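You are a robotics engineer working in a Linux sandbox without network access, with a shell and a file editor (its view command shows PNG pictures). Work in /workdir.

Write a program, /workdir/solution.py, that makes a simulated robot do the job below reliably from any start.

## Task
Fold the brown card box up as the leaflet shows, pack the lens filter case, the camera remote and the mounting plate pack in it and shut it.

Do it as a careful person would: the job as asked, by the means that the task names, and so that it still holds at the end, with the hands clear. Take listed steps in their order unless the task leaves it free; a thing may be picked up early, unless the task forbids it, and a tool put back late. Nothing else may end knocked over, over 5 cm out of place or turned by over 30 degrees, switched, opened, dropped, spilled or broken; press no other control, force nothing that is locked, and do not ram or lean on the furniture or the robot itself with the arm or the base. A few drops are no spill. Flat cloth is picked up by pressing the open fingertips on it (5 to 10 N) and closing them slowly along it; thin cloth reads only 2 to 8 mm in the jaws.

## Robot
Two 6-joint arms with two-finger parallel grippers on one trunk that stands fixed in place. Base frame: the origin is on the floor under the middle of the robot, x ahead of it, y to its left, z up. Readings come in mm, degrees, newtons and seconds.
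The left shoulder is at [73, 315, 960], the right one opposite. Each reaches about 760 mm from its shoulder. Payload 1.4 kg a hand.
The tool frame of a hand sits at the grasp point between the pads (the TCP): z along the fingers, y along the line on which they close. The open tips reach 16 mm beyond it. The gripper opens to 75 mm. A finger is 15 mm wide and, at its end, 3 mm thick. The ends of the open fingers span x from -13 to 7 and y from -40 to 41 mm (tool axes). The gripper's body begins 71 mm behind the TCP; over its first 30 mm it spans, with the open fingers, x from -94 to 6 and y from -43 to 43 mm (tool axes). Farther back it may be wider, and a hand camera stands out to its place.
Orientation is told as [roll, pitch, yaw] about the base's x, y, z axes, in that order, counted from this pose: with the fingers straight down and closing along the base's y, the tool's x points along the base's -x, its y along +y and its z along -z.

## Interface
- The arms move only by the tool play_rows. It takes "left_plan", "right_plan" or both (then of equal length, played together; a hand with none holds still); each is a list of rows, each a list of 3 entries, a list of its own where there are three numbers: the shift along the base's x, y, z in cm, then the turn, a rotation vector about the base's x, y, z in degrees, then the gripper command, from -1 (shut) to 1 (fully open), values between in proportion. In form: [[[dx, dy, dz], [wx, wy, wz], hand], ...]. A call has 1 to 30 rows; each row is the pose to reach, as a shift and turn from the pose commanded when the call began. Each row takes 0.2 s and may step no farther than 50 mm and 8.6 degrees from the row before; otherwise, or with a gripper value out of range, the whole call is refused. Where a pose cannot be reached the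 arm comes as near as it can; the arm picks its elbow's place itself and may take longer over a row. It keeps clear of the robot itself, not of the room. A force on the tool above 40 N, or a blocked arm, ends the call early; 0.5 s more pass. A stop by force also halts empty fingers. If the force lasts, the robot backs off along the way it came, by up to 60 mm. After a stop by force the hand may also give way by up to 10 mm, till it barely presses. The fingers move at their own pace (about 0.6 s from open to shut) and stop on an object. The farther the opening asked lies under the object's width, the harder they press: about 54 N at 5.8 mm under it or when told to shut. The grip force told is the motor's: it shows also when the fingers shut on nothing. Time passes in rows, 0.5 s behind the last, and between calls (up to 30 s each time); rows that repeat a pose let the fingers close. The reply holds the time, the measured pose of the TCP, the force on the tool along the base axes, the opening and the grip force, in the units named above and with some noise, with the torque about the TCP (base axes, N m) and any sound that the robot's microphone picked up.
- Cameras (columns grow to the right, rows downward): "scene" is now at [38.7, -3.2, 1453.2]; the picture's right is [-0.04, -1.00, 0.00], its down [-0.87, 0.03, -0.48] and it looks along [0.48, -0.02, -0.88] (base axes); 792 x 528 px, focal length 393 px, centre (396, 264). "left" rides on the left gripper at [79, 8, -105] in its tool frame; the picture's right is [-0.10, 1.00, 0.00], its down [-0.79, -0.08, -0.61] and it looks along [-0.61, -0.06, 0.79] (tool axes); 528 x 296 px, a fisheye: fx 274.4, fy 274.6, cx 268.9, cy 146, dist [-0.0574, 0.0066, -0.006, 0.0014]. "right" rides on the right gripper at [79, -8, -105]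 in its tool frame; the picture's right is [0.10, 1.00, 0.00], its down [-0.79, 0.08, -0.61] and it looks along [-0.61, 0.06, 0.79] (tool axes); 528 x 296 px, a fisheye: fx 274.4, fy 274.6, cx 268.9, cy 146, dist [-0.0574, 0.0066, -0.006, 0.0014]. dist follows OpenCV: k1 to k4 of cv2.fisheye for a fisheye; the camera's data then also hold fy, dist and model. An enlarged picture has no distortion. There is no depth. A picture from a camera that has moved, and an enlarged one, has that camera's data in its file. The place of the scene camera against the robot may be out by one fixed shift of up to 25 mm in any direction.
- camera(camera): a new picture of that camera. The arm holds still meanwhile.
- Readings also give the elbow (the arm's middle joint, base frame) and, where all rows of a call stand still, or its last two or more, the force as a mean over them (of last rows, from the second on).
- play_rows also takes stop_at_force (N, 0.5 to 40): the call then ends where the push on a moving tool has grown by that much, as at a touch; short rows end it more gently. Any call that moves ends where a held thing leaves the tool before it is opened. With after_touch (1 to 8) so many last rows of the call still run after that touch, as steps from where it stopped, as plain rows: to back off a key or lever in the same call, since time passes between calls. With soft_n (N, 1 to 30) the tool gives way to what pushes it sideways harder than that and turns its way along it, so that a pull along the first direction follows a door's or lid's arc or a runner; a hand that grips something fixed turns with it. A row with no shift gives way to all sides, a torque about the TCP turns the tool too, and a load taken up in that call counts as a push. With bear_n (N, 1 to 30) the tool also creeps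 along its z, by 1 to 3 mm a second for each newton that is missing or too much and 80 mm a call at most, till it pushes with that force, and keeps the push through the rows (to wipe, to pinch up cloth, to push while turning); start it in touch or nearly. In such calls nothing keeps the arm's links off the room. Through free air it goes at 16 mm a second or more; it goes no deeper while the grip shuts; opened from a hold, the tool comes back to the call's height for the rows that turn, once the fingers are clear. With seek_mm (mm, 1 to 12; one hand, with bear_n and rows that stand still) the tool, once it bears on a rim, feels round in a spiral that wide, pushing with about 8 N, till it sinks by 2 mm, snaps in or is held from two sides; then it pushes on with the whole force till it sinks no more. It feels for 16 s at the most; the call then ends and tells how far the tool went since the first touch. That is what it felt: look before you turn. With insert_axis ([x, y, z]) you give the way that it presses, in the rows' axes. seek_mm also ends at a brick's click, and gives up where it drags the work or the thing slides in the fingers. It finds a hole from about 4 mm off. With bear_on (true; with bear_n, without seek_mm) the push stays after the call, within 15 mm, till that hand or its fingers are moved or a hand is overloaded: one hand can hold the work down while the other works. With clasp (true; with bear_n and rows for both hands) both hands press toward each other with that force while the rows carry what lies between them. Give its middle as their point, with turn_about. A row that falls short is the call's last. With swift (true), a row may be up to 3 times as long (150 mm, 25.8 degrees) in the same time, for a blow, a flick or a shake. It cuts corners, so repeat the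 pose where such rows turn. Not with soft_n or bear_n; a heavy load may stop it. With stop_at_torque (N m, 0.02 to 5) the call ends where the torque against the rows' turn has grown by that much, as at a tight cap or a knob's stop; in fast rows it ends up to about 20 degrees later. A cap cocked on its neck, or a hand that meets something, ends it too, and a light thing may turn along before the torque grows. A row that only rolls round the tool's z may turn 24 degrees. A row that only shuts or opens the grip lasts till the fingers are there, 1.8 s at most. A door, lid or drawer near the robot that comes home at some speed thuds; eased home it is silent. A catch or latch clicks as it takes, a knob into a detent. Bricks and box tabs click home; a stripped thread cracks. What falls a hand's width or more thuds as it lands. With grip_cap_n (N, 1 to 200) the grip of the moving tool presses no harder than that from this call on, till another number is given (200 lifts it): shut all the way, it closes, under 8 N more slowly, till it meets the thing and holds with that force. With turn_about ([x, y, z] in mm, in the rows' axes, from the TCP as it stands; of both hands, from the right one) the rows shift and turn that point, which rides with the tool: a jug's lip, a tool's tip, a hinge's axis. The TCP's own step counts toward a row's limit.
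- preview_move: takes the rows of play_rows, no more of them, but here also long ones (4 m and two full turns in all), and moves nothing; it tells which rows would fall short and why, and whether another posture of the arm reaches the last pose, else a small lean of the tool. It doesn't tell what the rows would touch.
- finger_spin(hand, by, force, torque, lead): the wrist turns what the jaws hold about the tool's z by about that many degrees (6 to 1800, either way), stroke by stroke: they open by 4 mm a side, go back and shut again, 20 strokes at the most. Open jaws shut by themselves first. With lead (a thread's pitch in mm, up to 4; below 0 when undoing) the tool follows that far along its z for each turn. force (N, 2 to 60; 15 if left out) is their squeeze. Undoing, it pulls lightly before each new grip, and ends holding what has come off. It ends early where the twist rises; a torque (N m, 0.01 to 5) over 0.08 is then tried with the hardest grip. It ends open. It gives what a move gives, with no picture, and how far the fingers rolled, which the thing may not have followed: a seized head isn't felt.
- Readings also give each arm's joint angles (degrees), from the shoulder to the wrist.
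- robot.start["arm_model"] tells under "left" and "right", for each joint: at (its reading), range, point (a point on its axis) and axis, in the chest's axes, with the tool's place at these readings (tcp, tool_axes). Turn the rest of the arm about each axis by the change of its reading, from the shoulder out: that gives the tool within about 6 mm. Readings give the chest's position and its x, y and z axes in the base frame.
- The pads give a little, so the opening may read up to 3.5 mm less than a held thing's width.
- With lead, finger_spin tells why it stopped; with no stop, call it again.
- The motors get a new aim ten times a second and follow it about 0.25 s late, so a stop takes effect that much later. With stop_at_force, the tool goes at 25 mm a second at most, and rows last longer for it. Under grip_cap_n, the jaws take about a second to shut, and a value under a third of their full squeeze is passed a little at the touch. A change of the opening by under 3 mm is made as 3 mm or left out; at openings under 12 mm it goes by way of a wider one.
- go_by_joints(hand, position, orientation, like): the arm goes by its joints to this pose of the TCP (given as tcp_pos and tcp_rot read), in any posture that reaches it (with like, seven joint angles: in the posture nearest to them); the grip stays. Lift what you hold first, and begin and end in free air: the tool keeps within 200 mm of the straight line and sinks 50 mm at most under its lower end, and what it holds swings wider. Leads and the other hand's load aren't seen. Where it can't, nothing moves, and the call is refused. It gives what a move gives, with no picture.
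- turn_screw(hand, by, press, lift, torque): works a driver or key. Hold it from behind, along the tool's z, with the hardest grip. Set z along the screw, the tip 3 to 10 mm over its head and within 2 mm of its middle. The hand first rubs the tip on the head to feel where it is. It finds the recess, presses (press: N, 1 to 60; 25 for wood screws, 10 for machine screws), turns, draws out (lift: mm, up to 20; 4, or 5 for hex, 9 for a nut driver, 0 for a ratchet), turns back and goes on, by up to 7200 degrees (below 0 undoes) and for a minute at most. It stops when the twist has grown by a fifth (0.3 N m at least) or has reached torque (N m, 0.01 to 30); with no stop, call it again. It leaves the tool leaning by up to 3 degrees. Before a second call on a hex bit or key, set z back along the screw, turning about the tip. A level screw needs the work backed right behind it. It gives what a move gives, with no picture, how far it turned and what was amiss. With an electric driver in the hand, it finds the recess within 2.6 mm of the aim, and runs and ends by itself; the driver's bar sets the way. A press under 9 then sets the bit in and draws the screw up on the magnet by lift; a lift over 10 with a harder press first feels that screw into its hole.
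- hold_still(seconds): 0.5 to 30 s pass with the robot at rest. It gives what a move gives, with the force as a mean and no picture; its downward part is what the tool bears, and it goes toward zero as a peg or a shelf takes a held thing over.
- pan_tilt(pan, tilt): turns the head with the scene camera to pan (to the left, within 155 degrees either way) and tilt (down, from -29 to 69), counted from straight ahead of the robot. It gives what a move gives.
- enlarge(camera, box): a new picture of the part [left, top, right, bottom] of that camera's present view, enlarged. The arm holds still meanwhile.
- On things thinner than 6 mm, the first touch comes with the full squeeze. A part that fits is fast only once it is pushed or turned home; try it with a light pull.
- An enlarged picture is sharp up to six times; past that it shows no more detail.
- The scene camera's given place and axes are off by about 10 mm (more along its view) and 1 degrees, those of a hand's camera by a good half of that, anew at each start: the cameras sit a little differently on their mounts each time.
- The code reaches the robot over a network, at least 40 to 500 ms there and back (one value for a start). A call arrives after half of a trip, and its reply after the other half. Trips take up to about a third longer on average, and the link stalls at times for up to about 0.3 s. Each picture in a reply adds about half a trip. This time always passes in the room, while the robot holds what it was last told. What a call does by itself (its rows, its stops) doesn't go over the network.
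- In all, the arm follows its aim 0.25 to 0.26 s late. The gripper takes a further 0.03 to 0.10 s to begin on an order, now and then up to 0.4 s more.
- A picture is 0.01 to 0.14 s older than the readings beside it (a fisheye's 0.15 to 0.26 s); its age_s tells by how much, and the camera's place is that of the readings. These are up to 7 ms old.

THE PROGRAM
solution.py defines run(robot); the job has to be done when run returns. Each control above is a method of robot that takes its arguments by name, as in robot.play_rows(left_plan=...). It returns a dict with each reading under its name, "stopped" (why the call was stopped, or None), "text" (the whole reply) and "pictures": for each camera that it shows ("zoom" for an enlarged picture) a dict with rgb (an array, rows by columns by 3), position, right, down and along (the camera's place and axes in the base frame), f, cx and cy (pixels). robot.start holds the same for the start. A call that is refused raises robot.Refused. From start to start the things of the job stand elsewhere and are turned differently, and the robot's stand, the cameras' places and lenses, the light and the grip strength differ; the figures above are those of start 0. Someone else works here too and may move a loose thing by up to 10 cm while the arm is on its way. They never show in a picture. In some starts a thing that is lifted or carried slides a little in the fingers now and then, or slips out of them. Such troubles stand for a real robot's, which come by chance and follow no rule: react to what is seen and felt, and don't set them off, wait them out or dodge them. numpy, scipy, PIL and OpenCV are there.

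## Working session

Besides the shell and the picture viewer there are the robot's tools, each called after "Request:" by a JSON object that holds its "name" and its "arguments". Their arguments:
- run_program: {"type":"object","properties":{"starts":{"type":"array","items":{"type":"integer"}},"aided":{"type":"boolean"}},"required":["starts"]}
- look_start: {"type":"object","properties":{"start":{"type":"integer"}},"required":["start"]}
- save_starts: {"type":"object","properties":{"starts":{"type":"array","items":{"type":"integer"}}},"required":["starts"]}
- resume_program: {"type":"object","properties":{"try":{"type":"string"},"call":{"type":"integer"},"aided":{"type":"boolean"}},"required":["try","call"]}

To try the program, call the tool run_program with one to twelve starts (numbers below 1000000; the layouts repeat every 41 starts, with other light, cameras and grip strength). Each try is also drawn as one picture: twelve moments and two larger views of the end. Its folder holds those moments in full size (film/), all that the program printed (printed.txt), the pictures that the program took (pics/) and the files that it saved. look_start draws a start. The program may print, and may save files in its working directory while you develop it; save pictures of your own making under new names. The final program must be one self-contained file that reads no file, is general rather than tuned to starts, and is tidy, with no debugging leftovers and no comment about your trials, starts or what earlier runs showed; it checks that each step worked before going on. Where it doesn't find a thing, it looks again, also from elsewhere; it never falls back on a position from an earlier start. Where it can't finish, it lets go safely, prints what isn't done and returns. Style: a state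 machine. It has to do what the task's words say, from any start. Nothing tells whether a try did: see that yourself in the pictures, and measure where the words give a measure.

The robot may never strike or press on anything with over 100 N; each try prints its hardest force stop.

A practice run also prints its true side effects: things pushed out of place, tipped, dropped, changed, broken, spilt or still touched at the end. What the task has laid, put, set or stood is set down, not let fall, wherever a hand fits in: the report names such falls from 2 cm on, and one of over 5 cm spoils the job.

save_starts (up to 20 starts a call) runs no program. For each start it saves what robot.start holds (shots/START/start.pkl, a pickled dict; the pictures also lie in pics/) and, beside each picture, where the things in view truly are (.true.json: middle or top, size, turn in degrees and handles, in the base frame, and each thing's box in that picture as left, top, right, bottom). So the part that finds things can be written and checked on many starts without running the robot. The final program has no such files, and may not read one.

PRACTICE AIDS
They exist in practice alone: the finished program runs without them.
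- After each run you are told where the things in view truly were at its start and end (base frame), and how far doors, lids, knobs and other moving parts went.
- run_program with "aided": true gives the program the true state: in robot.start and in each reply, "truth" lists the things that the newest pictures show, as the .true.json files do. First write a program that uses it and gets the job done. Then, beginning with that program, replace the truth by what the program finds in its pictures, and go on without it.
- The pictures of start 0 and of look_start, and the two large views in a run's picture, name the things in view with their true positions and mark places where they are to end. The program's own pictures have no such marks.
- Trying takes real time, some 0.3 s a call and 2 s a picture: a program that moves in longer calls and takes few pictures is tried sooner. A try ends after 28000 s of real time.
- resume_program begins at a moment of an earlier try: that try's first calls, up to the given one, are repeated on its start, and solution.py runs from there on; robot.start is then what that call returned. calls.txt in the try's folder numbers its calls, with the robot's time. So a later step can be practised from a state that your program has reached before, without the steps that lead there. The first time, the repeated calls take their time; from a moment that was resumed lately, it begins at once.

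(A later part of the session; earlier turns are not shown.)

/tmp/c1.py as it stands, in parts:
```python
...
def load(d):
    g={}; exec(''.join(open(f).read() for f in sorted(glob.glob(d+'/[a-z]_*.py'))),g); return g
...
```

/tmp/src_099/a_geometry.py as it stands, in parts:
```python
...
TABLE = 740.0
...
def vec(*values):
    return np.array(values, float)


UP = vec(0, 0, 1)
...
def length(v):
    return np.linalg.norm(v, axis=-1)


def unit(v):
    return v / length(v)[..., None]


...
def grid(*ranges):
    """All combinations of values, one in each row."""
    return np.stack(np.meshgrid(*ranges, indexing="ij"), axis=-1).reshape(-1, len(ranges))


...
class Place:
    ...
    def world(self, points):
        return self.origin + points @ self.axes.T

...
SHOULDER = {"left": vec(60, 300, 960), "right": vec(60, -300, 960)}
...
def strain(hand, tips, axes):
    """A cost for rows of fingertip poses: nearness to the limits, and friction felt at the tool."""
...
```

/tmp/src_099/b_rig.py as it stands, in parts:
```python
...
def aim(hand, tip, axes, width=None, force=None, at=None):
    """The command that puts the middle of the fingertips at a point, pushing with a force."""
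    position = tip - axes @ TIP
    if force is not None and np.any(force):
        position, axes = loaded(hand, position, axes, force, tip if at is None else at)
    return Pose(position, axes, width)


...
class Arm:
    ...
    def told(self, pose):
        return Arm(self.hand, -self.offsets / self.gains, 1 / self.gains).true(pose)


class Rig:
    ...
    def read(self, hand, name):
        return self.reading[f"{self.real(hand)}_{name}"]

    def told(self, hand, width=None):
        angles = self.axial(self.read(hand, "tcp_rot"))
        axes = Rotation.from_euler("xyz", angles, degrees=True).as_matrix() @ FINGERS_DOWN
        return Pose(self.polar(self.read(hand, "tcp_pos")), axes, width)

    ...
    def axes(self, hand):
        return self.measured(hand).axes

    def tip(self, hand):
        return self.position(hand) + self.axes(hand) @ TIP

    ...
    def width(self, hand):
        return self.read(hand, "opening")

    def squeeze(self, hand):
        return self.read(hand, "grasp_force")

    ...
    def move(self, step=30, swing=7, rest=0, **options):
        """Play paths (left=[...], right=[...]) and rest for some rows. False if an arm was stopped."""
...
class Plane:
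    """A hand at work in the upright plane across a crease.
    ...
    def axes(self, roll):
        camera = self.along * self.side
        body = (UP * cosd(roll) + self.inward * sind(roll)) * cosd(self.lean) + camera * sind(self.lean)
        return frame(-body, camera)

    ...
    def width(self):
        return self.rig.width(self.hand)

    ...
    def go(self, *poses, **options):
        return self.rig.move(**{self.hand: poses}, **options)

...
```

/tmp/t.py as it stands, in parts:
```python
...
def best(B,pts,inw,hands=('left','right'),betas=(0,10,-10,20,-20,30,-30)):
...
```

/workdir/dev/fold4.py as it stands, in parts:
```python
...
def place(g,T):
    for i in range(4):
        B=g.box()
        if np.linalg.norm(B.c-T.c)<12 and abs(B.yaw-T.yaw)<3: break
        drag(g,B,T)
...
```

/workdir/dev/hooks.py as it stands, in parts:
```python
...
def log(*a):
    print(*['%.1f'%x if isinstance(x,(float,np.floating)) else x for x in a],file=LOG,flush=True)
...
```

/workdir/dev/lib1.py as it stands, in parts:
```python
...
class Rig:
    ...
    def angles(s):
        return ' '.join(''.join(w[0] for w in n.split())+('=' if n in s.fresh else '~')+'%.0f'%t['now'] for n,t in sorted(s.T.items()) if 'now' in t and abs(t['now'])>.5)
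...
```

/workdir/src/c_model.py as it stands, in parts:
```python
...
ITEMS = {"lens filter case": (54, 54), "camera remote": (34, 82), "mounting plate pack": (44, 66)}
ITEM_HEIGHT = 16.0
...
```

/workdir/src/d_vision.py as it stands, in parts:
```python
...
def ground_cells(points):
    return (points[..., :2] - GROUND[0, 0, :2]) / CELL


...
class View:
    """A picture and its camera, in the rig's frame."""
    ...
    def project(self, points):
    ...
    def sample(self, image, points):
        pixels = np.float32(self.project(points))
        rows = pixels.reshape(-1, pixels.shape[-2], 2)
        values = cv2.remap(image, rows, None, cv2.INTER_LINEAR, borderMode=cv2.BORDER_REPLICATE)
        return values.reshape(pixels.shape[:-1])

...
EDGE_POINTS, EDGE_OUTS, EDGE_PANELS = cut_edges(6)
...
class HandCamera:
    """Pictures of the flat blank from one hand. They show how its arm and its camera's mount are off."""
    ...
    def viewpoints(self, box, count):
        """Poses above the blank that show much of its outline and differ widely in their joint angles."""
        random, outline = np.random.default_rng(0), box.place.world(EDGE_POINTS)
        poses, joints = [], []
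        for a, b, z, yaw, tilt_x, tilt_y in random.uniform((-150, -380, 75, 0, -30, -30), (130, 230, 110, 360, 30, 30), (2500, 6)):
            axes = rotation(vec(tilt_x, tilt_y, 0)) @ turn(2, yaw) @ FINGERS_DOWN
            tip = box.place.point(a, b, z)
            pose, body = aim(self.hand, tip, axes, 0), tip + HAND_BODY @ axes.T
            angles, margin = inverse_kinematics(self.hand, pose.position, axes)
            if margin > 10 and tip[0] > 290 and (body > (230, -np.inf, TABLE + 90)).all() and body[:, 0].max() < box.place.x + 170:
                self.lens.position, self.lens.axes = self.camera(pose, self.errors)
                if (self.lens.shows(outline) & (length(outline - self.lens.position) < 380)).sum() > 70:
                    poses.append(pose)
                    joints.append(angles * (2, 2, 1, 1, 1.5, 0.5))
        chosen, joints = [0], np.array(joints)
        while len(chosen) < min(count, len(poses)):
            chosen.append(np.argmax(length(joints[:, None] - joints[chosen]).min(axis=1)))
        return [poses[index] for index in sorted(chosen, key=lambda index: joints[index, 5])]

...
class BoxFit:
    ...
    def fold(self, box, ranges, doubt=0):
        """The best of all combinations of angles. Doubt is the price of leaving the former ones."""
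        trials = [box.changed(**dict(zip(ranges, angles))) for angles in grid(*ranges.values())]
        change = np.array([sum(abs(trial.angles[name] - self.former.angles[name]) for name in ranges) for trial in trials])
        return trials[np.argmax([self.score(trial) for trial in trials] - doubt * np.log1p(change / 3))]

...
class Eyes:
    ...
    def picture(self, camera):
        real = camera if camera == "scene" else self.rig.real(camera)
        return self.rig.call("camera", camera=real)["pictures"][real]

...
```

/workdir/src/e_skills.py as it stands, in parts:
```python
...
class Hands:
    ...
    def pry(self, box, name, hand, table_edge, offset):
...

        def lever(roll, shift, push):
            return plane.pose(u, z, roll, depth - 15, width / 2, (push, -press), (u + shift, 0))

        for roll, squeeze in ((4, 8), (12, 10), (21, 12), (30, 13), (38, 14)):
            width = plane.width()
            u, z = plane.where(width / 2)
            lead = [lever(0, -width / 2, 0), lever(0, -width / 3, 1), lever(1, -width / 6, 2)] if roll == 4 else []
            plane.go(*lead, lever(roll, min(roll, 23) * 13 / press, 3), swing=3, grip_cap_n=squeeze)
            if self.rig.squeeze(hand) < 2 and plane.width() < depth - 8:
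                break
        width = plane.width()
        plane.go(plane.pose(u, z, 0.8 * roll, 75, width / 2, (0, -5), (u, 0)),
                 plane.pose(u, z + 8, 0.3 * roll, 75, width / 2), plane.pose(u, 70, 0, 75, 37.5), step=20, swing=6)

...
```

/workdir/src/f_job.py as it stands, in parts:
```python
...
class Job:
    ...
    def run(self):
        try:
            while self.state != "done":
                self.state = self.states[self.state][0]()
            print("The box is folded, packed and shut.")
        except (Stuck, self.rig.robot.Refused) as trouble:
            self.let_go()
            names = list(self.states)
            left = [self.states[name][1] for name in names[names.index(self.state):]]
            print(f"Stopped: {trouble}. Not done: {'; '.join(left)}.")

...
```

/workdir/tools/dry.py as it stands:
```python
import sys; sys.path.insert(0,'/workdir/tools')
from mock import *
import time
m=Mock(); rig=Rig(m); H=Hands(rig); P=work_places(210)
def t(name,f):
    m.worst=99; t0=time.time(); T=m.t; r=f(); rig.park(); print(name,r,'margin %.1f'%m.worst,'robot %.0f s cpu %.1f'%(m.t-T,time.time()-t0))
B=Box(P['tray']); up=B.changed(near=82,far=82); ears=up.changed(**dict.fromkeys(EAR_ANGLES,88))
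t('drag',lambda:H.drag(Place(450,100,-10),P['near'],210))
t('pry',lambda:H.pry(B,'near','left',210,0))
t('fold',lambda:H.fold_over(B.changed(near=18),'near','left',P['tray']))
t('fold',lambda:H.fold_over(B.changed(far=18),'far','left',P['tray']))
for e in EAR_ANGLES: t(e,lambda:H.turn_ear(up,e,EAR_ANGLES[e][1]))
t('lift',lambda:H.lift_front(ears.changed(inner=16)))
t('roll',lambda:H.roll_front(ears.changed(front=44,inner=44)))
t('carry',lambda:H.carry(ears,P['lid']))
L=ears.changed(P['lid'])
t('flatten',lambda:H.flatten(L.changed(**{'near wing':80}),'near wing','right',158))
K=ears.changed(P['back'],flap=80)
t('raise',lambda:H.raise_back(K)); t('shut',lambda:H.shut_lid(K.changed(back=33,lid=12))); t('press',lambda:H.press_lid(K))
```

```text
truly, at the start (base frame, mm): brown card box middle [480.0, 114.0, 741.0], turned -179.0 degrees; lens filter case middle [456.0, 398.0, 748.0], turned 48.0 degrees; brown card box inside top [480.0, 112.0, 743.0], turned -179.0 degrees; camera remote middle [704.0, 283.0, 748.0], turned 36.0 degrees; mounting plate pack middle [435.0, -397.0, 748.0], turned -1.0 degrees; brown card box right front ear middle [357.0, 230.0, 741.0], turned to -0.0 degrees (shut 90.0, open 0.0); brown card box right side middle [359.0, 112.0, 741.0], turned to -0.0 degrees (shut 90.0, open 0.0); brown card box right back ear middle [360.0, -5.0, 741.0], turned to 0.0 degrees (shut 90.0, open 0.0); brown card box right lid wing middle [373.0, -129.0, 741.0], turned to 0.0 degrees (shut 90.0, open 0.0); brown card box front wall middle [478.0, 235.0, 741.0], turned to -0.0 degrees (shut 90.0, open 0.0); brown card box wall top middle [478.0, 268.0, 741.0], turned to -0.0 degrees (shut 90.0, open 0.0); brown card box inner wall middle [477.0, 300.0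, 741.0], turned to -0.0 degrees (shut 90.0, open 0.0); brown card box back wall middle [481.0, -7.0, 741.0], turned to -0.0 degrees (shut 90.0, open 0.0); brown card box lid middle [483.0, -123.0, 741.0], turned to 0.0 degrees (shut 90.0, open 0.0); brown card box left front ear middle [599.0, 233.0, 741.0], turned to -0.0 degrees (shut 90.0, open 0.0); brown card box left side middle [601.0, 115.0, 741.0], turned to 0.0 degrees (shut 90.0, open 0.0)
truly, at the end (base frame, mm): brown card box middle [432.0, 132.0, 741.0], turned 178.0 degrees; lens filter case middle [473.0, 109.0, 751.0], turned 87.0 degrees; camera remote middle [408.0, 163.0, 751.0], turned 89.0 degrees; brown card box wall top middle [434.0, 220.0, 801.0], turned to 85.2 degrees (shut 90.0, open 0.0); brown card box front wall middle [434.0, 224.0, 771.0], turned to 89.5 degrees (shut 90.0, open 0.0); brown card box inner wall middle [434.0, 216.0, 772.0], turned to 94.1 degrees (shut 90.0, open 0.0); brown card box lid flap middle [434.0, 212.0, 776.0], turned to 88.0 degrees (shut 90.0, open 0.0); brown card box right side middle [340.0, 134.0, 771.0], turned to 89.5 degrees (shut 90.0, open 0.0); brown card box right lid wing middle [345.0, 131.0, 778.0], turned to 92.2 degrees (shut 90.0, open 0.0); brown card box lid middle [431.0, 125.0, 801.0], turned to 91.8 degrees (shut 90.0, open 0.0)
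truly, parts that move: brown card box right front ear turns from 90 (shut) to 0 (open) degrees: -0 at the start, -5.1 to 150.1 on the way, 89.6 at the end; brown card box right side turns from 90 (shut) to 0 (open) degrees: -0 at the start, -0 to 138.2 on the way, 89.5 at the end; brown card box right back ear turns from 90 (shut) to 0 (open) degrees: 0 at the start, -5.3 to 156.4 on the way, 89.5 at the end; brown card box right lid wing turns from 90 (shut) to 0 (open) degrees: 0 at the start, 0 to 156.7 on the way, 92.2 at the end; brown card box front wall turns from 90 (shut) to 0 (open) degrees: -0 at the start, -0.2 to 90.7 on the way, 89.5 at the end; brown card box wall top turns from 90 (shut) to 0 (open) degrees: -0 at the start, -0.3 to 88.5 on the way, 85.2 at the end; brown card box inner wall turns from 90 (shut) to 0 (open) degrees: -0 at the start, -0.2 to 117.1 on the way, 94.1 at the end; brown card box back wall turns from 90 (shut) to 0 (open) degrees: -0 at the start, -0.8 to 90.4 on the way, 87.8 at the end
The box is folded, packed and shut.

start 54: the program ran to its end; ended at 1054 s after 701 calls; force stops 1, the hardest at 40 N; side effects: none; picture: runs/100_start54/film.png
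truly, at the start (base frame, mm): brown card box middle [382.0, 173.0, 741.0], turned 178.0 degrees; lens filter case middle [218.0, 406.0, 748.0], turned -92.0 degrees; brown card box inside top [381.0, 171.0, 743.0], turned 178.0 degrees; camera remote middle [297.0, 495.0, 748.0], turned -2.0 degrees; mounting plate pack middle [384.0, -406.0, 748.0], turned 107.0 degrees; brown card box right back ear middle [257.0, 59.0, 741.0], turned to 0.0 degrees (shut 90.0, open 0.0); brown card box right lid wing middle [263.0, -64.0, 741.0], turned to 0.0 degrees (shut 90.0, open 0.0); brown card box back wall middle [377.0, 51.0, 741.0], turned to -0.0 degrees (shut 90.0, open 0.0); brown card box lid middle [373.0, -64.0, 741.0], turned to 0.0 degrees (shut 90.0, open 0.0); brown card box right front ear middle [265.0, 294.0, 741.0], turned to -0.0 degrees (shut 90.0, open 0.0); brown card box wall top middle [387.0, 327.0, 741.0], turned to -0.0 degrees (shut 90.0, open 0.0); brown card box front wall middle [386.0, 294.0, 741.0], turned to -0.0 degrees (shut 90.0, open 0.0); brown card box inner wall middle [388.0, 359.0, 741.0], turned to -0.0 degrees (shut 90.0, open 0.0); brown card box right side middle [260.0, 177.0, 741.0], turned to -0.0 degrees (shut 90.0, open 0.0); brown card box lid flap middle [369.0, -176.0, 741.0], turned to 0.0 degrees (shut 90.0, open 0.0); brown card box left front ear middle [507.0, 286.0, 741.0], turned to -0.0 degrees (shut 90.0, open 0.0)
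truly, at the end (base frame, mm): brown card box middle [419.0, 133.0, 741.0], turned 179.0 degrees; lens filter case middle [461.0, 111.0, 751.0], turned -4.0 degrees; brown card box wall top middle [421.0, 221.0, 801.0], turned to 84.3 degrees (shut 90.0, open 0.0); brown card box front wall middle [421.0, 224.0, 771.0], turned to 89.6 degrees (shut 90.0, open 0.0); brown card box inner wall middle [421.0, 217.0, 772.0], turned to 95.0 degrees (shut 90.0, open 0.0); brown card box lid flap middle [421.0, 213.0, 777.0], turned to 88.2 degrees (shut 90.0, open 0.0); brown card box right side middle [327.0, 135.0, 771.0], turned to 89.5 degrees (shut 90.0, open 0.0); brown card box right lid wing middle [333.0, 131.0, 778.0], turned to 91.9 degrees (shut 90.0, open 0.0); brown card box lid middle [419.0, 126.0, 801.0], turned to 91.6 degrees (shut 90.0, open 0.0)
truly, parts that move: brown card box right back ear turns from 90 (shut) to 0 (open) degrees: 0 at the start, -8.4 to 157.5 on the way, 90.2 at the end; brown card box right lid wing turns from 90 (shut) to 0 (open) degrees: 0 at the start, 0 to 155.8 on the way, 91.9 at the end; brown card box back wall turns from 90 (shut) to 0 (open) degrees: -0 at the start, -1.1 to 90.4 on the way, 87.9 at the end; brown card box lid turns from 90 (shut) to 0 (open) degrees: 0 at the start, -1.2 to 92.1 on the way, 91.6 at the end; brown card box right front ear turns from 90 (shut) to 0 (open) degrees: -0 at the start, -7.7 to 150.3 on the way, 89.6 at the end; brown card box wall top turns from 90 (shut) to 0 (open) degrees: -0 at the start, -0.7 to 87.6 on the way, 84.3 at the end; brown card box front wall turns from 90 (shut) to 0 (open) degrees: -0 at the start, -0.2 to 90.6 on the way, 89.6 at the end; brown card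 box inner wall turns from 90 (shut) to 0 (open) degrees: -0 at the start, -0.3 to 121.7 on the way, 95 at the end
The box is folded, packed and shut.

start 55: the program ran to its end; ended at 960 s after 726 calls; force stops 0; side effects: none; picture: runs/100_start55/film.png
truly, at the start (base frame, mm): brown card box middle [355.0, 134.0, 741.0], turned -170.0 degrees; lens filter case middle [676.0, 185.0, 748.0], turned 150.0 degrees; brown card box inside top [356.0, 132.0, 743.0], turned -170.0 degrees; camera remote middle [378.0, 469.0, 748.0], turned -31.0 degrees; mounting plate pack middle [622.0, -454.0, 748.0], turned -9.0 degrees; brown card box right back ear middle [257.0, -4.0, 741.0], turned to 0.0 degrees (shut 90.0, open 0.0); brown card box right lid wing middle [290.0, -123.0, 741.0], turned to 0.0 degrees (shut 90.0, open 0.0); brown card box back wall middle [377.0, 14.0, 741.0], turned to -0.0 degrees (shut 90.0, open 0.0); brown card box lid middle [397.0, -100.0, 741.0], turned to 0.0 degrees (shut 90.0, open 0.0); brown card box right side middle [236.0, 112.0, 741.0], turned to 0.0 degrees (shut 90.0, open 0.0); brown card box right front ear middle [215.0, 228.0, 741.0], turned to -0.0 degrees (shut 90.0, open 0.0); brown card box lid flap middle [417.0, -209.0, 741.0], turned to 0.0 degrees (shut 90.0, open 0.0); brown card box front wall middle [334.0, 253.0, 741.0], turned to -0.0 degrees (shut 90.0, open 0.0); brown card box wall top middle [328.0, 285.0, 741.0], turned to -0.0 degrees (shut 90.0, open 0.0); brown card box left lid wing middle [507.0, -84.0, 741.0], turned to 0.0 degrees (shut 90.0, open 0.0); brown card box inner wall middle [322.0, 317.0, 741.0], turned to -0.0 degrees (shut 90.0, open 0.0)
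truly, at the end (base frame, mm): brown card box middle [437.0, 139.0, 741.0], turned 179.0 degrees; lens filter case middle [479.0, 114.0, 751.0], turned 178.0 degrees; camera remote middle [408.0, 173.0, 751.0], turned -92.0 degrees; brown card box wall top middle [439.0, 228.0, 801.0], turned to 83.6 degrees (shut 90.0, open 0.0); brown card box front wall middle [439.0, 231.0, 771.0], turned to 89.6 degrees (shut 90.0, open 0.0); brown card box inner wall middle [439.0, 224.0, 772.0], turned to 95.6 degrees (shut 90.0, open 0.0); brown card box lid flap middle [439.0, 219.0, 773.0], turned to 87.0 degrees (shut 90.0, open 0.0); brown card box right side middle [345.0, 141.0, 771.0], turned to 89.7 degrees (shut 90.0, open 0.0); brown card box right lid wing middle [351.0, 137.0, 776.0], turned to 93.0 degrees (shut 90.0, open 0.0); brown card box lid middle [437.0, 132.0, 799.0], turned to 92.9 degrees (shut 90.0, open 0.0)
truly, parts that move: brown card box right back ear turns from 90 (shut) to 0 (open) degrees: 0 at the start, -6 to 158.7 on the way, 90.5 at the end; brown card box right lid wing turns from 90 (shut) to 0 (open) degrees: 0 at the start, 0 to 158.2 on the way, 93 at the end; brown card box back wall turns from 90 (shut) to 0 (open) degrees: -0 at the start, -1.2 to 90.4 on the way, 88 at the end; brown card box lid turns from 90 (shut) to 0 (open) degrees: 0 at the start, -1.3 to 93.9 on the way, 92.9 at the end; brown card box right side turns from 90 (shut) to 0 (open) degrees: 0 at the start, 0 to 138.6 on the way, 89.7 at the end; brown card box right front ear turns from 90 (shut) to 0 (open) degrees: -0 at the start, -5.6 to 150.7 on the way, 89.6 at the end; brown card box lid flap turns from 90 (shut) to 0 (open) degrees: 0 at the start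, 0 to 136.3 on the way, 87 at the end; brown card box front wall turns from 90 (shut) to 0 (open) degrees: -0 at the start, -0.3 to 90.5 on the way, 89.6 at the end
The box is folded, packed and shut.
```

```bash
cd /workdir; tools/Q 100 | sed 's/{[0-9]* [a-z_ ]*stopped in row [0-9]* ([a-z]* ): the held thing left the tool} //g; s/[nf]f=[0-9]*,\?//g'
```

```text
## 21 S(460,166,-8) edge297 right views 15 D p n=14,f=4,c1=3 F n=82 p f=15 F n=84,f=76,fw=2(TRUE@208 f:85) n=82,f=84,fb=92,nb=94 p c3=8 p c3=14 LF c1=44,c3=48 RF pk:pack put:pack30 C  p nw=14 F nw=80,fw=0 fl nw=92 p fw=15 F fw=82 fl fw=94 p fl=12 p fl=24 F fl=81 C fl=82(TRUE@521 ff:90) RB c1=92,fl=80,c4=32,c5=14 pk:remote put:remote fw=91 pk:case put:case pk:pack put:pack SH nw=82,fl=49,c4=88,c5=96(TRUE@630 nf:90 nw:92 fl:88) 
  end 630 clock 955.3 (428,132,0) n=90 f=89 c1=90 c2=84 c3=95 nw=92 fw=92 fl=88 c4=88 c5=92 case [ 41. -21.] z3 t0 remote [-32. 35.] z3 t0 pack [-41. -24.] z3 t0
## 33 S(464,73,-12) edge288 pk:case put:case30 D D p n=14 F n=81 p f=13,c1=2 F n=84,f=79,nw=4,q0.64 n=82,f=86,fb=92,nb=90 p c3=8 p c3=14 LF c1=44,c3=48(TRUE@341 c3:42) RF pk:pack put:pack30  C p nw=14 F nw=63(TRUE@429 nf:90 nw:79) nw=65(TRUE@430 nw:79) fl nw=92 p fw=16 F fw=82 fl fw=93 p fl=17 F fl=80 C RB c1=92,fl=78,c4=32,c5=14 pk:case put:case pk:remote put:remote pk:pack put:pack SH n=93,nw=77,fw=90,fl=56,c4=84,c5=96(TRUE@653 ff:90 nw:92 fl:88) 
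  end 653 clock 935.1 (428,142,0) n=90 f=89 c1=90 c2=85 c3=95 nw=92 fw=91 fl=88 c4=88 c5=92 case [ 41. -21.] z3 t0 remote [-30. 35.] z3 t0 pack [-41. -26.] z3 t0
## 36 S(483,34,4) edge297 
  handsearch case:5 remote:4 case:4 remote:4 case:3 case:526 remote:1 pack:7 pack:5 pack:3 pk:case put:case30 <186 hover remote (606,341,13) | true (612,333,13) z0 tilt0> pk:remote put:remote30 pk:pack put:pack30 D D p n=12 p n=18 F n=80 p p f=12,fb=3 p f=21 F f=86,fb=0 n=82,f=87,fb=88,nb=90 p c3=6 p c3=21 LF c1=44,c3=44 RF (TRUE@531 nf:90) C  {549 move stopped in row 1 (right ): 40 N } p nw=16 F nw=78 fl nw=92 p fw=14 F fw=82 fl fw=93 p fl=16 F fl=81 C RB c4=32,c5=14 pk:remote put:remote pk:case put:case pk:pack put:pack SH fl=49,c4=89,c5=96(TRUE@785 nf:90 fl:88) 
  end 785 clock 1004.9 (427,137,-1) n=90 f=89 c1=90 c2=84 c3=95 nw=92 fw=92 fl=88 c4=88 c5=92 case [ 38.4 -22.3] z3 t0 remote [-24.5 30.6] z3 t0 pack [-37.6 -25.7] z3 t0
## 41 S(514,161,9) edge300 D p n=16,f=3,c1=2 F n=82,f=2,c1=1 p n=81,f=10 p f=20 F n=79,f=84 n=82,fb=88,nb=90 p c3=8 p c3=15 LF c1=48,c3=40 RF C p nw=14 pk:pack put:pack30 F nw=80 fl nw=93 p fw=18 F fw=80 fl fw=92 p fl=16 F fl=81 C RB c1=92,fw=94,c4=32,c5=14 pk:remote put:remote30 pk:case put:case pk:remote put:remote pk:pack put:pack SH fl=54,c4=84,c5=96(TRUE@653 fl:88) 
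  end 653 clock 1130.8 (428,132,-1) n=90 f=89 c1=90 c2=85 c3=94 nw=92 fw=92 fl=88 c4=88 c5=92 case [ 39.3 -19.3] z3 t0 remote [-29.6 34.5] z3 t0 pack [-37.5 -26.7] z3 t0
## 44 S(507,-63,-19) edge255 
  handsearch case:2 case:4 remote:2 pack:2 pack:3 pk:case put:case30 D D p n=12 p n=21 F n=82 p p f=23(TRUE@307 f:16) F f=81 fb=92,nb=90 p c3=14 LF c1=45,c3=44 RF (TRUE@432 nf:90) C  p nw=14 F nw=79 fl nw=92 p fw=16 F fw=80 fl fw=92 p fl=15 F@557=FALSE fl=12 C p fl=21 F fl=81 C RB fw=90,c4=32,c5=14(TRUE@641 ff:90) pk:case put:case n=90 <667 hover remote None | true (711,275,-21) z0 tilt0> RAKE <676 zoom remote None | true (594,279,-21) z0 tilt0> pk:remote put:remote30 pk:remote put:remote pk:pack put:pack SH nw=84,fl=48,c4=88,c5=96(TRUE@765 nw:92 fl:88) 
  end 765 clock 1170.8 (416,161,1) n=90 f=90 c1=90 c2=84 c3=95 nw=92 fw=91 fl=88 c4=88 c5=92 case [ 39.7 -19.7] z3 t0 remote [-26.4 32.5] z3 t0 pack [-39.4 -25.3] z3 t0
## 45 S(384,124,-3) edge189 
  handsearch case:3 pack:6 case:5 pack:8 pack:3 pack:7 pack:3 D p f=14,fb=2 F f=84,fb=0 C p n=10 p n=16,nb=2 {268 move the left forearm leant on something, up to 8 N} {269 wait fold_over the left forearm leant on something, up to 8 N} F n=80,f=81 f=86,fb=90,nb=91 p c3=8 p c3=15 LF c1=44,c3=48 RF (TRUE@402 nf:90) C p nw=12 p nw=21 F nw=80 fl nw=92 p fw=7 p fw=20 F fw=80 fl fw=92 p fl=14 F fl=81 C RB c4=32,c5=14 pk:case put:case pk:remote put:remote pk:pack put:pack (TRUE@671 ff:90) SH fl=42,c4=90,c5=96(TRUE@701 fl:88) 
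  end 701 clock 1039.7 (431,133,-3) n=90 f=89 c1=90 c2=84 c3=95 nw=92 fw=92 fl=88 c4=88 c5=92 case [ 41.2 -21.9] z3 t0 remote [-24.7 31.8] z3 t0 pack [-33.7 -25.8] z3 t0
## 46 S(403,133,-29) edge204 D D D p n=9 D p n=18 F n=82 p f=6 p f=16 F n=80,f=83 n=82,f=85,fb=93,nb=94 p f=84,c3=9 p c3=18 LF c1=46,c3=45 RF fb=92(TRUE@412 nf:90 ff:90) C (TRUE@423 nf:90) p nw=8 p nw=18 F nw=79 fl nw=92 p fw=18 F fw=82 fl fw=92 p fl=14 F fl=81 C RB fl=78,c4=32,c5=14 pk:case put:case pk:remote put:remote pk:pack put:pack@647=FALSE {661 move stopped in row 5 (right ): 40 N } pk:pack put:pack SH fl=48,c4=87,c5=96(TRUE@701 fl:88) 
  end 701 clock 927.3 (436,130,-2) n=90 f=89 c1=90 c2=84 c3=95 nw=92 fw=92 fl=88 c4=88 c5=92 case [ 40.8 -22.6] z3 t0 remote [-27.2 35.1] z3 t0 pack [-34.1 -25.2] z3 t0
## 49 S(355,58,-15) edge177 MIRROR pk:remote put:remote30 D n=2 D D p f=4 p f=13 F f=84 C p n=16,f=82,nw=4,fw=2 {288 move the right forearm leant on something, up to 8 N} {289 wait fold_over the right forearm leant on something, up to 8 N} F n=82,f=78 f=86,fb=89,nb=92 p c3=8 p c3=14 LF c1=45,c3=48 RF (TRUE@418 nf:90) C p nw=12 p nw=24 {476 move stopped in row 3 (left ): 40 N } F@471=FALSE nw=26 F nw=78 fl nw=94 p fw=14 F fw=82 fl fw=92 p fl=13 F fl=81 C RB c4=32,c5=13(TRUE@619 nf:90) <625 hover pack (383,543,149) | true (370,541,151) z0 tilt0> pk:pack put:pack (TRUE@639 ff:90) C c1=90,fl=80 pk:remote put:remote pk:case put:case C (TRUE@707 ff:90) SH nb=86,fl=49,c4=88,c5=96(TRUE@737 fl:88) 
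  end 737 clock 1043.0 (425,139,1) n=90 f=89 c1=90 c2=83 c3=96 nw=92 fw=91 fl=88 c4=88 c5=92 case [ 38.6 -24.7] z3 t0 remote [-26.5 28.5] z3 t0 pack [-39.4 -22.3] z3 t0
## 51 S(485,165,-31) edge288 D D D p n=8 p n=18 F n=81 {228 move stopped in row 2 (left ): the arm was blocked ( on something outside)} p f=8 p f=22 F f=84 f=85,fb=92,nb=92 p f=84,c3=10 p c3=18 LF c1=44,c3=45 {391 move unhold right out of reach, row 11 the arm can't take that pose from this posture; short by} RF pk:pack put:pack30 C p nw=10 p nw=20 F nw=79 fl nw=94 p fw=21(TRUE@510 fw:14) F fw=78 fl fw=90 fl fw=94 p fl=13 F fl=81 C (TRUE@594 nf:90) RB c1=92,fl=80,c4=32,c5=14 pk:case put:case <640 hover remote None | true (711,373,-159) z0 tilt0> RAKE <649 zoom remote None | true (597,362,-159) z0 tilt0> pk:remote put:remote30 pk:remote put:remote pk:pack put:pack SH fl=54,c4=84,c5=96(TRUE@738 fl:88) 
  end 738 clock 1175.1 (442,137,0) n=90 f=90 c1=90 c2=80 c3=99 nw=93 fw=95 fl=88 c4=88 c5=92 case [ 43. -20.] z3 t0 remote [-27. 33.] z3 t0 pack [-41. -25.] z3 t0
## 52 S(475,114,1) edge252 pk:case put:case30 D p n=16,f=3,c1=2,nw=2 F n=83,f=2 p f=15 F n=80,f=84 n=82,f=86,fb=88,nb=89 p c3=7 p c3=14 LF c1=41,c3=50(TRUE@327 c3:43) RF (TRUE@351 ff:90) C fl=2 {366 move stopped in row 4 (right ): 40 N } p nw=13 F nw=78 fl nw=92 p fw=6 p fw=18 F fw=80 fl fw=91 p fl=14 F fl=81 C RB fw=92,c4=32,c5=14 pk:case put:case <565 hover remote (691,289,37) | true (698,284,36) z0 tilt0> pk:remote put:remote30 pk:remote put:remote pk:pack put:pack SH fb=82,nb=82,fl=52,c4=84,c5=96(TRUE@648 fl:88) 
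  end 648 clock 916.2 (432,132,-2) n=90 f=89 c1=90 c2=85 c3=94 nw=92 fw=91 fl=88 c4=88 c5=92 case [ 41.8 -21.6] z3 t0 remote [-25.1 30.1] z3 t0 pack [-33.1 -27.2] z3 t0
## 54 S(390,175,-2) edge192 
  handsearch case:3 remote:19 pack:11 pack:8 pack:7 D p f=8 p f=21 F f=80 C n=0,f=78 p n=10 p n=20 F n=66,f=71,nb=2,nw=0,q0.65(TRUE@288 n:82 POS [4.1 0.2] -0.5) n=80,f=68,nb=0 F n=82,f=84 fb=90,nb=93 p c3=9 p f=82,c3=18 LF c1=46,c3=45 RF C c1=88(TRUE@440 nf:90) p nw=14 F nw=80 fl nw=92 p fw=14 F fw=82 fl fw=94 p fl=15 F fl=78 C RB c1=90,c4=32,c5=14(TRUE@593 ff:90) pk:remote put:remote fw=92 pk:case put:case30 {640 move stopped in row 5 (left ): 40 N } pk:case put:case pk:pack put:pack SH fw=90,fl=43,c4=90,c5=96(TRUE@701 fl:88) 
  end 701 clock 1053.9 (419,133,-1) n=90 f=89 c1=90 c2=84 c3=95 nw=92 fw=92 fl=88 c4=88 c5=92 case [ 42.4 -21.3] z3 t0 remote [-27.6 33.5] z3 t0 pack [-34.6 -23.6] z3 t0
## 55 S(346,130,10) edge195 D p f=14 F f=82 C f=78 p n=8 p n=18 F n=78,f=69 F n=80,f=84 n=84,f=86,fb=90,nb=91 p c3=9 p c3=16 LF c1=40,c3=52(TRUE@349 c3:44) RF f=88,(TRUE@377 ff:90) C p nw=12 p nw=22 F nw=80 fl nw=92 p fw=20 F@476=FALSE fw=16 C p fw=29(TRUE@513 fw:22) F fw=80 fl fw=91 p fl=14 F fl=80 C RB c4=32,c5=14 pk:remote put:remote pk:case put:case30 pk:case put:case RAKE <677 zoom pack None | true (509,-430,-10) z0 tilt0> pk:pack put:pack  SH fl=52,c4=85,c5=96(TRUE@726 fl:87) 
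  end 726 clock 959.4 (437,139,-1) n=90 f=90 c1=90 c2=84 c3=96 nw=93 fw=92 fl=87 c4=88 c5=93 case [ 42.4 -24.3] z3 t0 remote [-29.6 33.5] z3 t0 pack [-32.6 -22.6] z3 t0
```

```bash
cd /workdir && grep -n "blocked\|out of reach" runs/100_start51/log.txt | cut -c1-400; awk '$1>=220 && $1<=234' runs/100_start51/trace.txt | cut -c1-170; grep -n "click" runs/100_start51/log.txt | cut -c1-200; cat > /tmp/mv.py <<'E'
exec(open('/workdir/tools/d.py').read())
for d in sorted(glob.glob('/workdir/runs/094_*')+glob.glob('/workdir/runs/099_*')+glob.glob('/workdir/runs/100_*')):
    D=pickle.load(open(d+'/data.pkl','rb')); L=[l.split() for l in open(d+'/log.txt')]
    acts=[(int(w[0]),w[1],' '.join(w)) for w in L if len(w)>1 and w[0].isdigit() and w[1] in('pick','put','rake','carry','drag','fold_over','shut_lid','raise_back','roll_front','lift_front','turn_ear')]
    for a,b in zip(D,D[1:]):
        for n in list(ITEMS)+['box']:
            if n in a['truth'] and n in b['truth']:
                dd=length(vec(*a['truth'][n]['centre'])-b['truth'][n]['centre'])
                A=[x for x in acts if a['n']-1<=x[0]<=b['n']]
                if dd>15 and not any(x[1]=='rake' or n.split()[-1] in x[2] or (n=='box' and x[1] in('carry','drag','fold_over')) for x in A): print(d[-12:],n,a['tag'],a['n'],b['tag'],b['n'],round(dd),[x[1] for x in A])
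E
python3 /tmp/mv.py | head -50
```

```text
20:  ! 228 move stopped in row 2 (left hand): the arm was blocked (hand on something outside)
41:  ! 391 move unhold right hand out of reach, row 11 (row 11: the arm can't take that pose from this posture; short by 8.0 mm and 0.0 degrees)
222 pry 1369 l out [-64.6  -3.2] in [9.5 0.3] w 74.2 roll -2.7 pc -34 sq 0 F [ 3.2 -1.8 11.8] 
223 pry 1373 l out [-64.   -4.5] in [10.1 -0.9] w 74.2 roll -2.7 pc -26 sq 0 F [ 3.7 -1.5 17.6] 
224 pry 1379 l out [-60.5  -4.5] in [ 3.8 -1.3] w 64.4 roll -2.9 pc -11 sq 2 F [ 2.   0.1 14.9] 
225 pry 1389 l out [-56.6  -3.2] in [ 2.1 -3.8] w 58.7 roll 0.5 pc 35 sq 11 F [-2.6 -0.1 21.6] 
226 pry 1389 l out [-54.2   4.9] in [ 3.9 -3.3] w 58.7 roll 8.0 pc 37 sq 10 F [-3.3 -1.5 22. ] 
227 pry 1389 l out [-49.6  14.6] in [ 5.8 -3. ] w 58.1 roll 17.6 pc 38 sq 7 F [-2.7 -2.6 21.1] 
228 pry 1389 l out [-50.   36.3] in [-4.9 10.9] w 51.8 roll 29.5 pc 10 sq 0 F [-1.7 -0.9  0.8] STOP
229 pry 1389 l out [-36.   20.1] in [ 1.9 -4. ] w 44.9 roll 32.5 pc 16 sq 0 F [ 0.9 -3.3 24.5] 
230 pry 1393 l out [-71.8  50.9] in [ 2.8 57.3] w 74.9 roll -4.9 pc -10 sq 0 F [3.2 0.3 0.1] 
40:  ! 386 move heard: click, click
/094_start15 lens filter case box 699 box 713 116 ['carry']
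/094_start15 camera remote box 699 box 713 119 ['carry']
/094_start15 lens filter case box 737 box 751 119 ['carry']
/094_start15 camera remote box 737 box 751 119 ['carry']
/094_start15 mounting plate pack box 737 box 751 120 ['carry']
/094_start16 camera remote box 607 hover 613 98 []
/094_start16 lens filter case box 658 box 672 117 ['carry']
/094_start16 camera remote box 658 box 672 122 ['carry']
/094_start16 lens filter case box 696 box 710 114 ['carry']
/094_start16 camera remote box 696 box 710 117 ['carry']
/094_start16 mounting plate pack box 696 box 710 116 ['carry']
/094_start39 box box 468 box 506 27 ['roll_front']
s/094_start6 lens filter case box 694 box 708 119 ['carry']
s/094_start6 camera remote box 694 box 708 121 ['carry']
s/094_start6 lens filter case box 731 box 745 115 ['carry']
s/094_start6 camera remote box 731 box 745 116 ['carry']
s/094_start6 mounting plate pack box 731 box 745 116 ['carry']
s/094_start9 box box 400 box 442 15 ['turn_ear', 'turn_ear', 'turn_ear', 'turn_ear']
/099_start21 box box 227 box 269 19 ['turn_ear', 'turn_ear', 'turn_ear', 'turn_ear']
/099_start23 lens filter case survey 127 hover 133 60 []
/099_start23 box box 293 box 335 18 ['turn_ear', 'turn_ear', 'turn_ear', 'turn_ear']
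/099_start27 mounting plate pack survey 127 hover 133 80 []
/099_start27 lens filter case box 658 box 672 118 ['carry']
/099_start27 camera remote box 658 box 672 121 ['carry']
/099_start27 lens filter case box 706 box 720 117 ['carry']
/099_start27 camera remote box 706 box 720 118 ['carry']
/099_start27 mounting plate pack box 706 box 720 118 ['carry']
/099_start34 box box 242 box 284 15 ['turn_ear', 'turn_ear', 'turn_ear', 'turn_ear']
s/099_start7 box box 418 box 447 17 ['roll_front']
s/099_start9 camera remote box 201 hover 207 94 []
s/099_start9 box box 288 box 330 16 ['turn_ear', 'turn_ear', 'turn_ear', 'turn_ear']
/100_start21 box box 208 box 250 16 ['turn_ear', 'turn_ear', 'turn_ear', 'turn_ear']
/100_start33 box box 341 box 370 22 ['roll_front']
/100_start33 lens filter case box 554 hover 560 76 []
/100_start36 box box 502 box 531 18 ['roll_front']
/100_start41 box box 327 box 356 20 ['roll_front']
/100_start49 mounting plate pack box 639 box 653 125 ['carry']
/100_start49 lens filter case box 693 box 707 120 ['carry']
/100_start49 camera remote box 693 box 707 121 ['carry']
/100_start49 mounting plate pack box 693 box 707 121 ['carry']
```

```bash
cd /workdir && awk 'length>120{print FILENAME":"FNR": "length": "$0}' src/*.py; cat src/[a-z]_*.py > /tmp/all.py; python3 -m pyflakes /tmp/all.py 2>&1 | head; python3 - <<'E'
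import ast,re,collections
s=open('/tmp/all.py').read(); t=ast.parse(s)
words=collections.Counter(re.findall(r'\w+',s))
for n in ast.walk(t):
    if isinstance(n,(ast.FunctionDef,ast.ClassDef)) and words[n.name]<2: print('unused def',n.name)
    if isinstance(n,ast.Name) and isinstance(n.ctx,ast.Store) and words[n.id]<2: print('unused name',n.id)
    if isinstance(n,ast.Attribute) and isinstance(n.ctx,ast.Store) and words[n.attr]<2: print('unused attr',n.attr)
for f in ast.walk(t):
    if isinstance(f,ast.FunctionDef):
        st={n.id for n in ast.walk(f) if isinstance(n,ast.Name) and isinstance(n.ctx,ast.Store)}|{a.arg for a in f.args.args}
        ld={n.id for n in ast.walk(f) if isinstance(n,ast.Name) and isinstance(n.ctx,ast.Load)}
        u=st-ld-{'_','self'}
        if u: print(f.name,u)
E
```

```text
src/d_vision.py:76: 121:         warp = cv2.getPerspectiveTransform(np.float32(ground_cells(corners)[:, ::-1]), np.float32(self.project(corners)))
src/d_vision.py:215: 131:         for a, b, z, yaw, tilt_x, tilt_y in random.uniform((-150, -380, 75, 0, -30, -30), (130, 230, 110, 360, 30, 30), (2500, 6)):
src/d_vision.py:220: 131:             if margin > 10 and tip[0] > 290 and (body > (230, -np.inf, TABLE + 90)).all() and body[:, 0].max() < box.place.x + 170:
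src/d_vision.py:320: 123:         change = np.array([sum(abs(trial.angles[name] - self.former.angles[name]) for name in ranges) for trial in trials])
src/d_vision.py:328: 122:                 box = self.fold(box, {name: np.linspace(*expected[name], 20 if len(names) == 2 else 9) for name in names})
src/d_vision.py:356: 124:     BUTTONS = np.array([(0, 25.5, ITEM_HEIGHT), (-8.3, 2.5, ITEM_HEIGHT), (8.3, 2.5, ITEM_HEIGHT), (0, -15.5, ITEM_HEIGHT)])
src/d_vision.py:377: 123:         values = np.hstack([self.view.sample(self.tone, probes[:, :1]), -self.view.sample(self.view.light, probes[:, 1:])])
src/d_vision.py:486: 124:                 camera = self.cameras[hand] = HandCamera(hand, View(self.picture(hand), self.rig.sign), self.rig.told(hand))
src/e_skills.py:134: 123:         self.rig.move(**{hand: [aim(hand, tip + lift, axes, 0) for lift in (10 * UP, 50 * UP - 65 * axes[:, 2])]}, step=20)
src/e_skills.py:354: 123:         """Bear down on the wall's top with the fingers' roots. The tips squeeze the tabs over their slots, then let go."""
src/e_skills.py:566: 122:         """The easiest way (plane, roll, start) to slide a thing. Of the starts along the shift, the first is the best."""
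src/e_skills.py:569: 125:         costs = [strain(plane.hand, *plane.keys(((start - 8, 8, roll), (start, 70, roll), (start + length(shift), 8, roll))))
src/f_job.py:185: 133:         targets = [Plane(self.rig, plane.hand, spot, np.cross(UP, unit((spot - SHOULDER[plane.hand]) * (1, 1, 0))), side, plane.lean)
python3.13: No module named pyflakes
```

```bash
cd /workdir && python3 - <<'E'
def sub(f,a,b):
    s=open(f).read(); assert s.count(a)==1,(f,a,s.count(a)); open(f,'w').write(s.replace(a,b))
G='src/a_geometry.py';V='src/d_vision.py'; J='src/f_job.py'; M='src/c_model.py'; K='src/e_skills.py'
sub(V,'''        warp = cv2.getPerspectiveTransform(np.float32(ground_cells(corners)[:, ::-1]), np.float32(self.project(corners)))
''','''        cells, pixels = np.float32(ground_cells(corners)[:, ::-1]), np.float32(self.project(corners))
        warp = cv2.getPerspectiveTransform(cells, pixels)
''')
sub(V,'''        random, outline = np.random.default_rng(0), box.place.world(EDGE_POINTS)
        poses, joints = [], []
        for a, b, z, yaw, tilt_x, tilt_y in random.uniform((-150, -380, 75, 0, -30, -30), (130, 230, 110, 360, 30, 30), (2500, 6)):
''','''        low, high = (-150, -380, 75, 0, -30, -30), (130, 230, 110, 360, 30, 30)
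        outline, poses, joints = box.place.world(EDGE_POINTS), [], []
        for a, b, z, yaw, tilt_x, tilt_y in np.random.default_rng(0).uniform(low, high, (2500, 6)):
''')
sub(V,'''            if margin > 10 and tip[0] > 290 and (body > (230, -np.inf, TABLE + 90)).all() and body[:, 0].max() < box.place.x + 170:
''','''            free = (body > (230, -np.inf, TABLE + 90)).all() and body[:, 0].max() < box.place.x + 170
            if margin > 10 and tip[0] > 290 and free:
''')
sub(V,'''        change = np.array([sum(abs(trial.angles[name] - self.former.angles[name]) for name in ranges) for trial in trials])
''','''        change = abs(grid(*ranges.values()) - [self.former.angles[name] for name in ranges]).sum(axis=1)
''')
sub(V,'''                box = self.fold(box, {name: np.linspace(*expected[name], 20 if len(names) == 2 else 9) for name in names})
''','''                count = 20 if len(names) == 2 else 9
                box = self.fold(box, {name: np.linspace(*expected[name], count) for name in names})
''')
sub(V,'''np.array([(0, 25.5, ITEM_HEIGHT), (-8.3, 2.5, ITEM_HEIGHT), (8.3, 2.5, ITEM_HEIGHT), (0, -15.5, ITEM_HEIGHT)])''',
'''np.array([(a, b, ITEM_HEIGHT) for a, b in ((0, 25.5), (-8.3, 2.5), (8.3, 2.5), (0, -15.5))])''')
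sub(V,'''        values = np.hstack([self.view.sample(self.tone, probes[:, :1]), -self.view.sample(self.view.light, probes[:, 1:])])
        within, around = np.split(values, 2, axis=-1)
''','''        red, dark = self.view.sample(self.tone, probes[:, :1]), -self.view.sample(self.view.light, probes[:, 1:])
        within, around = np.split(np.hstack([red, dark]), 2, axis=-1)
''')
sub(V,'''                camera = self.cameras[hand] = HandCamera(hand, View(self.picture(hand), self.rig.sign), self.rig.told(hand))
''','''                lens = View(self.picture(hand), self.rig.sign)
                camera = self.cameras[hand] = HandCamera(hand, lens, self.rig.told(hand))
''')
sub(K,'''        self.rig.move(**{hand: [aim(hand, tip + lift, axes, 0) for lift in (10 * UP, 50 * UP - 65 * axes[:, 2])]}, step=20)
''','''        lifts = 10 * UP, 50 * UP - 65 * axes[:, 2]
        self.rig.move(**{hand: [aim(hand, tip + lift, axes, 0) for lift in lifts]}, step=20)
''')
sub(K,'''"""Bear down on the wall's top with the fingers' roots. The tips squeeze the tabs over their slots, then let go."""''',
'''"""Bear down on the wall's top with the fingers' roots, while the tips squeeze the tabs over their slots."""''')
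sub(K,'''"""The easiest way (plane, roll, start) to slide a thing. Of the starts along the shift, the first is the best."""''',
'''"""The easiest way (plane, roll, start) to slide a thing. The first spot to start from is the best."""''')
sub(K,'''        costs = [strain(plane.hand, *plane.keys(((start - 8, 8, roll), (start, 70, roll), (start + length(shift), 8, roll))))
                 + 0.2 * roll + 12 * starts.index(start) for plane, roll, start in options]
''','''        costs = []
        for plane, roll, start in options:
            keys = (start - 8, 8, roll), (start, 70, roll), (start + length(shift), 8, roll)
            costs.append(strain(plane.hand, *plane.keys(keys)) + 0.2 * roll + 12 * starts.index(start))
''')
sub(J,'''        targets = [Plane(self.rig, plane.hand, spot, np.cross(UP, unit((spot - SHOULDER[plane.hand]) * (1, 1, 0))), side, plane.lean)
                   for spot in spots for side in (1, -1)]
''','''        across = np.cross(UP, unit((spots - SHOULDER[plane.hand]) * (1, 1, 0)))
        targets = [Plane(self.rig, plane.hand, spot, inward, side, plane.lean)
                   for spot, inward in zip(spots, across) for side in (1, -1)]
''')
sub(K,'''            plane.go(*lead, lever(roll, min(roll, 23) * 13 / press, 3), swing=3, grip_cap_n=squeeze)
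            if self.rig.squeeze(hand) < 2 and plane.width() < depth - 8:
''','''            free = plane.go(*lead, lever(roll, min(roll, 23) * 13 / press, 3), swing=3, grip_cap_n=squeeze)
            if not free or (self.rig.squeeze(hand) < 2 and plane.width() < depth - 8):
''')
sub(J,'''        except (Stuck, self.rig.robot.Refused) as trouble:''','''        except (Stuck, self.rig.robot.Refused, ValueError, IndexError, cv2.error) as trouble:''')
E
awk 'length>120{print FILENAME":"FNR": "length": "$0}' src/*.py; tools/mk dev/check.py; python3 tools/dry.py | cut -c1-40 | tr '\n' ';'; for s in 36 52; do grep -B1 -A3 "40 N" runs/100_start$s/log.txt | cut -c1-150; done; awk '$1>=543 && $1<=553' runs/100_start36/trace.txt | cut -c1-150;  awk '$1>=362 && $1<=369' runs/100_start52/trace.txt | cut -c1-150
```

```text
drag None margin 7.8 robot 18 s cpu 0.1;pry None margin 7.8 robot 11 s cpu 0.1;fold True margin 7.8 robot 22 s cpu 0.1;fold True margin 7.8 robot 22 s cpu 0.1;near front ear None margin 7.8 robot 21 ;far front ear None margin 7.8 robot 21 s;far back ear None margin 7.8 robot 21 s ;near back ear None margin 7.8 robot 21 s;lift True margin 7.8 robot 30 s cpu 0.1;roll True margin 7.8 robot 36 s cpu 0.1;carry None margin 7.8 robot 9 s cpu 0.1;flatten None margin 7.8 robot 18 s cpu 0;raise None margin 7.8 robot 41 s cpu 0.1;shut None margin 7.8 robot 44 s cpu 0.1;press None margin 7.8 robot 13 s cpu 0.0;    542 (513,49,-13) nf=82
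  ! 549 move stopped in row 1 (right hand): the force on the tool passed its limit at 40 N (the readings are from after the stop)
542 pry near wing right 297.0 0 [-0 -1 20 c12]
    557 (505,48,-14) nw=16
560 fold_over near wing right (450,50,-13) -> True [-25 1 -20 c14]
    362 (467,49,-13) fl=2 | true nf:90
  ! 366 move stopped in row 4 (right hand): the force on the tool passed its limit at 40 N (the readings are from after the stop)
362 pry near wing right 252.0 0 [12 -1 10 c11]
    380 (466,49,-13) nw=13 | true nf:90
383 fold_over near wing right (450,50,-13) -> True [-25 1 -20 c14]
544 arrive 526 r out [-57.1  15. ] in [16.2 19.4] w 73.4 roll -3.4 pc -2 sq 0 F [1.  1.1 0.2] 
546 pry 1369 r out [-65.3  -2.4] in [8.  0.7] w 73.4 roll -2.4 pc 36 sq 0 F [-3.3  0.3 13.7] 
547 pry 1373 r out [-66.1  -3.2] in [7.2 0.1] w 73.4 roll -2.5 pc 29 sq 0 F [-2.  -0.9 18.3] 
548 pry 1373 r out [-67.4  -5.1] in [6.5 0.4] w 74.1 roll -4.3 pc -6 sq 3 F [ 0.4 -1.7 20.1] 
549 pry 1379 r out [-65.4  -3.4] in [3.9 1.9] w 69.5 roll -4.4 pc 64 sq 3 F [-1.8 -0.6  4.9] STOP
550 pry 1389 r out [-65.9  -1.3] in [-9.3  0. ] w 56.6 roll -1.4 pc 33 sq 16 F [-3.7 -0.5 21.1] 
551 pry 1389 r out [-64.7   4.8] in [-10.6  -0.1] w 54.3 roll 5.1 pc 35 sq 16 F [-4.2 -1.1 23.1] 
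552 pry 1389 r out [-61.6  13. ] in [-9.4  0. ] w 53.8 roll 13.9 pc 31 sq 13 F [-5.5 -1.1 24.8] 
553 pry 1389 r out [-57.3  20.9] in [-8.5  0. ] w 53.1 roll 23.2 pc 30 sq 8 F [-1.9 -1.3 22.1] 
364 arrive 526 r out [-58.7  15.8] in [14.6 19.9] w 73.4 roll -3.2 pc 1 sq 0 F [0.3 0.2 0.8] 
366 pry 1369 r out [-62.    1.3] in [11.3  4.7] w 73.4 roll -2.7 pc -35 sq 0 F [0.  0.3 1.9] STOP
367 pry 1373 r out [-63.6   0.4] in [9.5 3.3] w 73.1 roll -2.3 pc -32 sq 0 F [ 1.2 -0.1 19.1] 
368 pry 1373 r out [-62.6   0.1] in [10.4  1.8] w 73.1 roll -1.3 pc -27 sq 0 F [ 0.6 -0.3 17.5] 
369 pry 1373 r out [-62.3   0.3] in [10.8  1.3] w 73.1 roll -0.8 pc 38 sq 0 F [-2.9 -0.7 17. ] 
```

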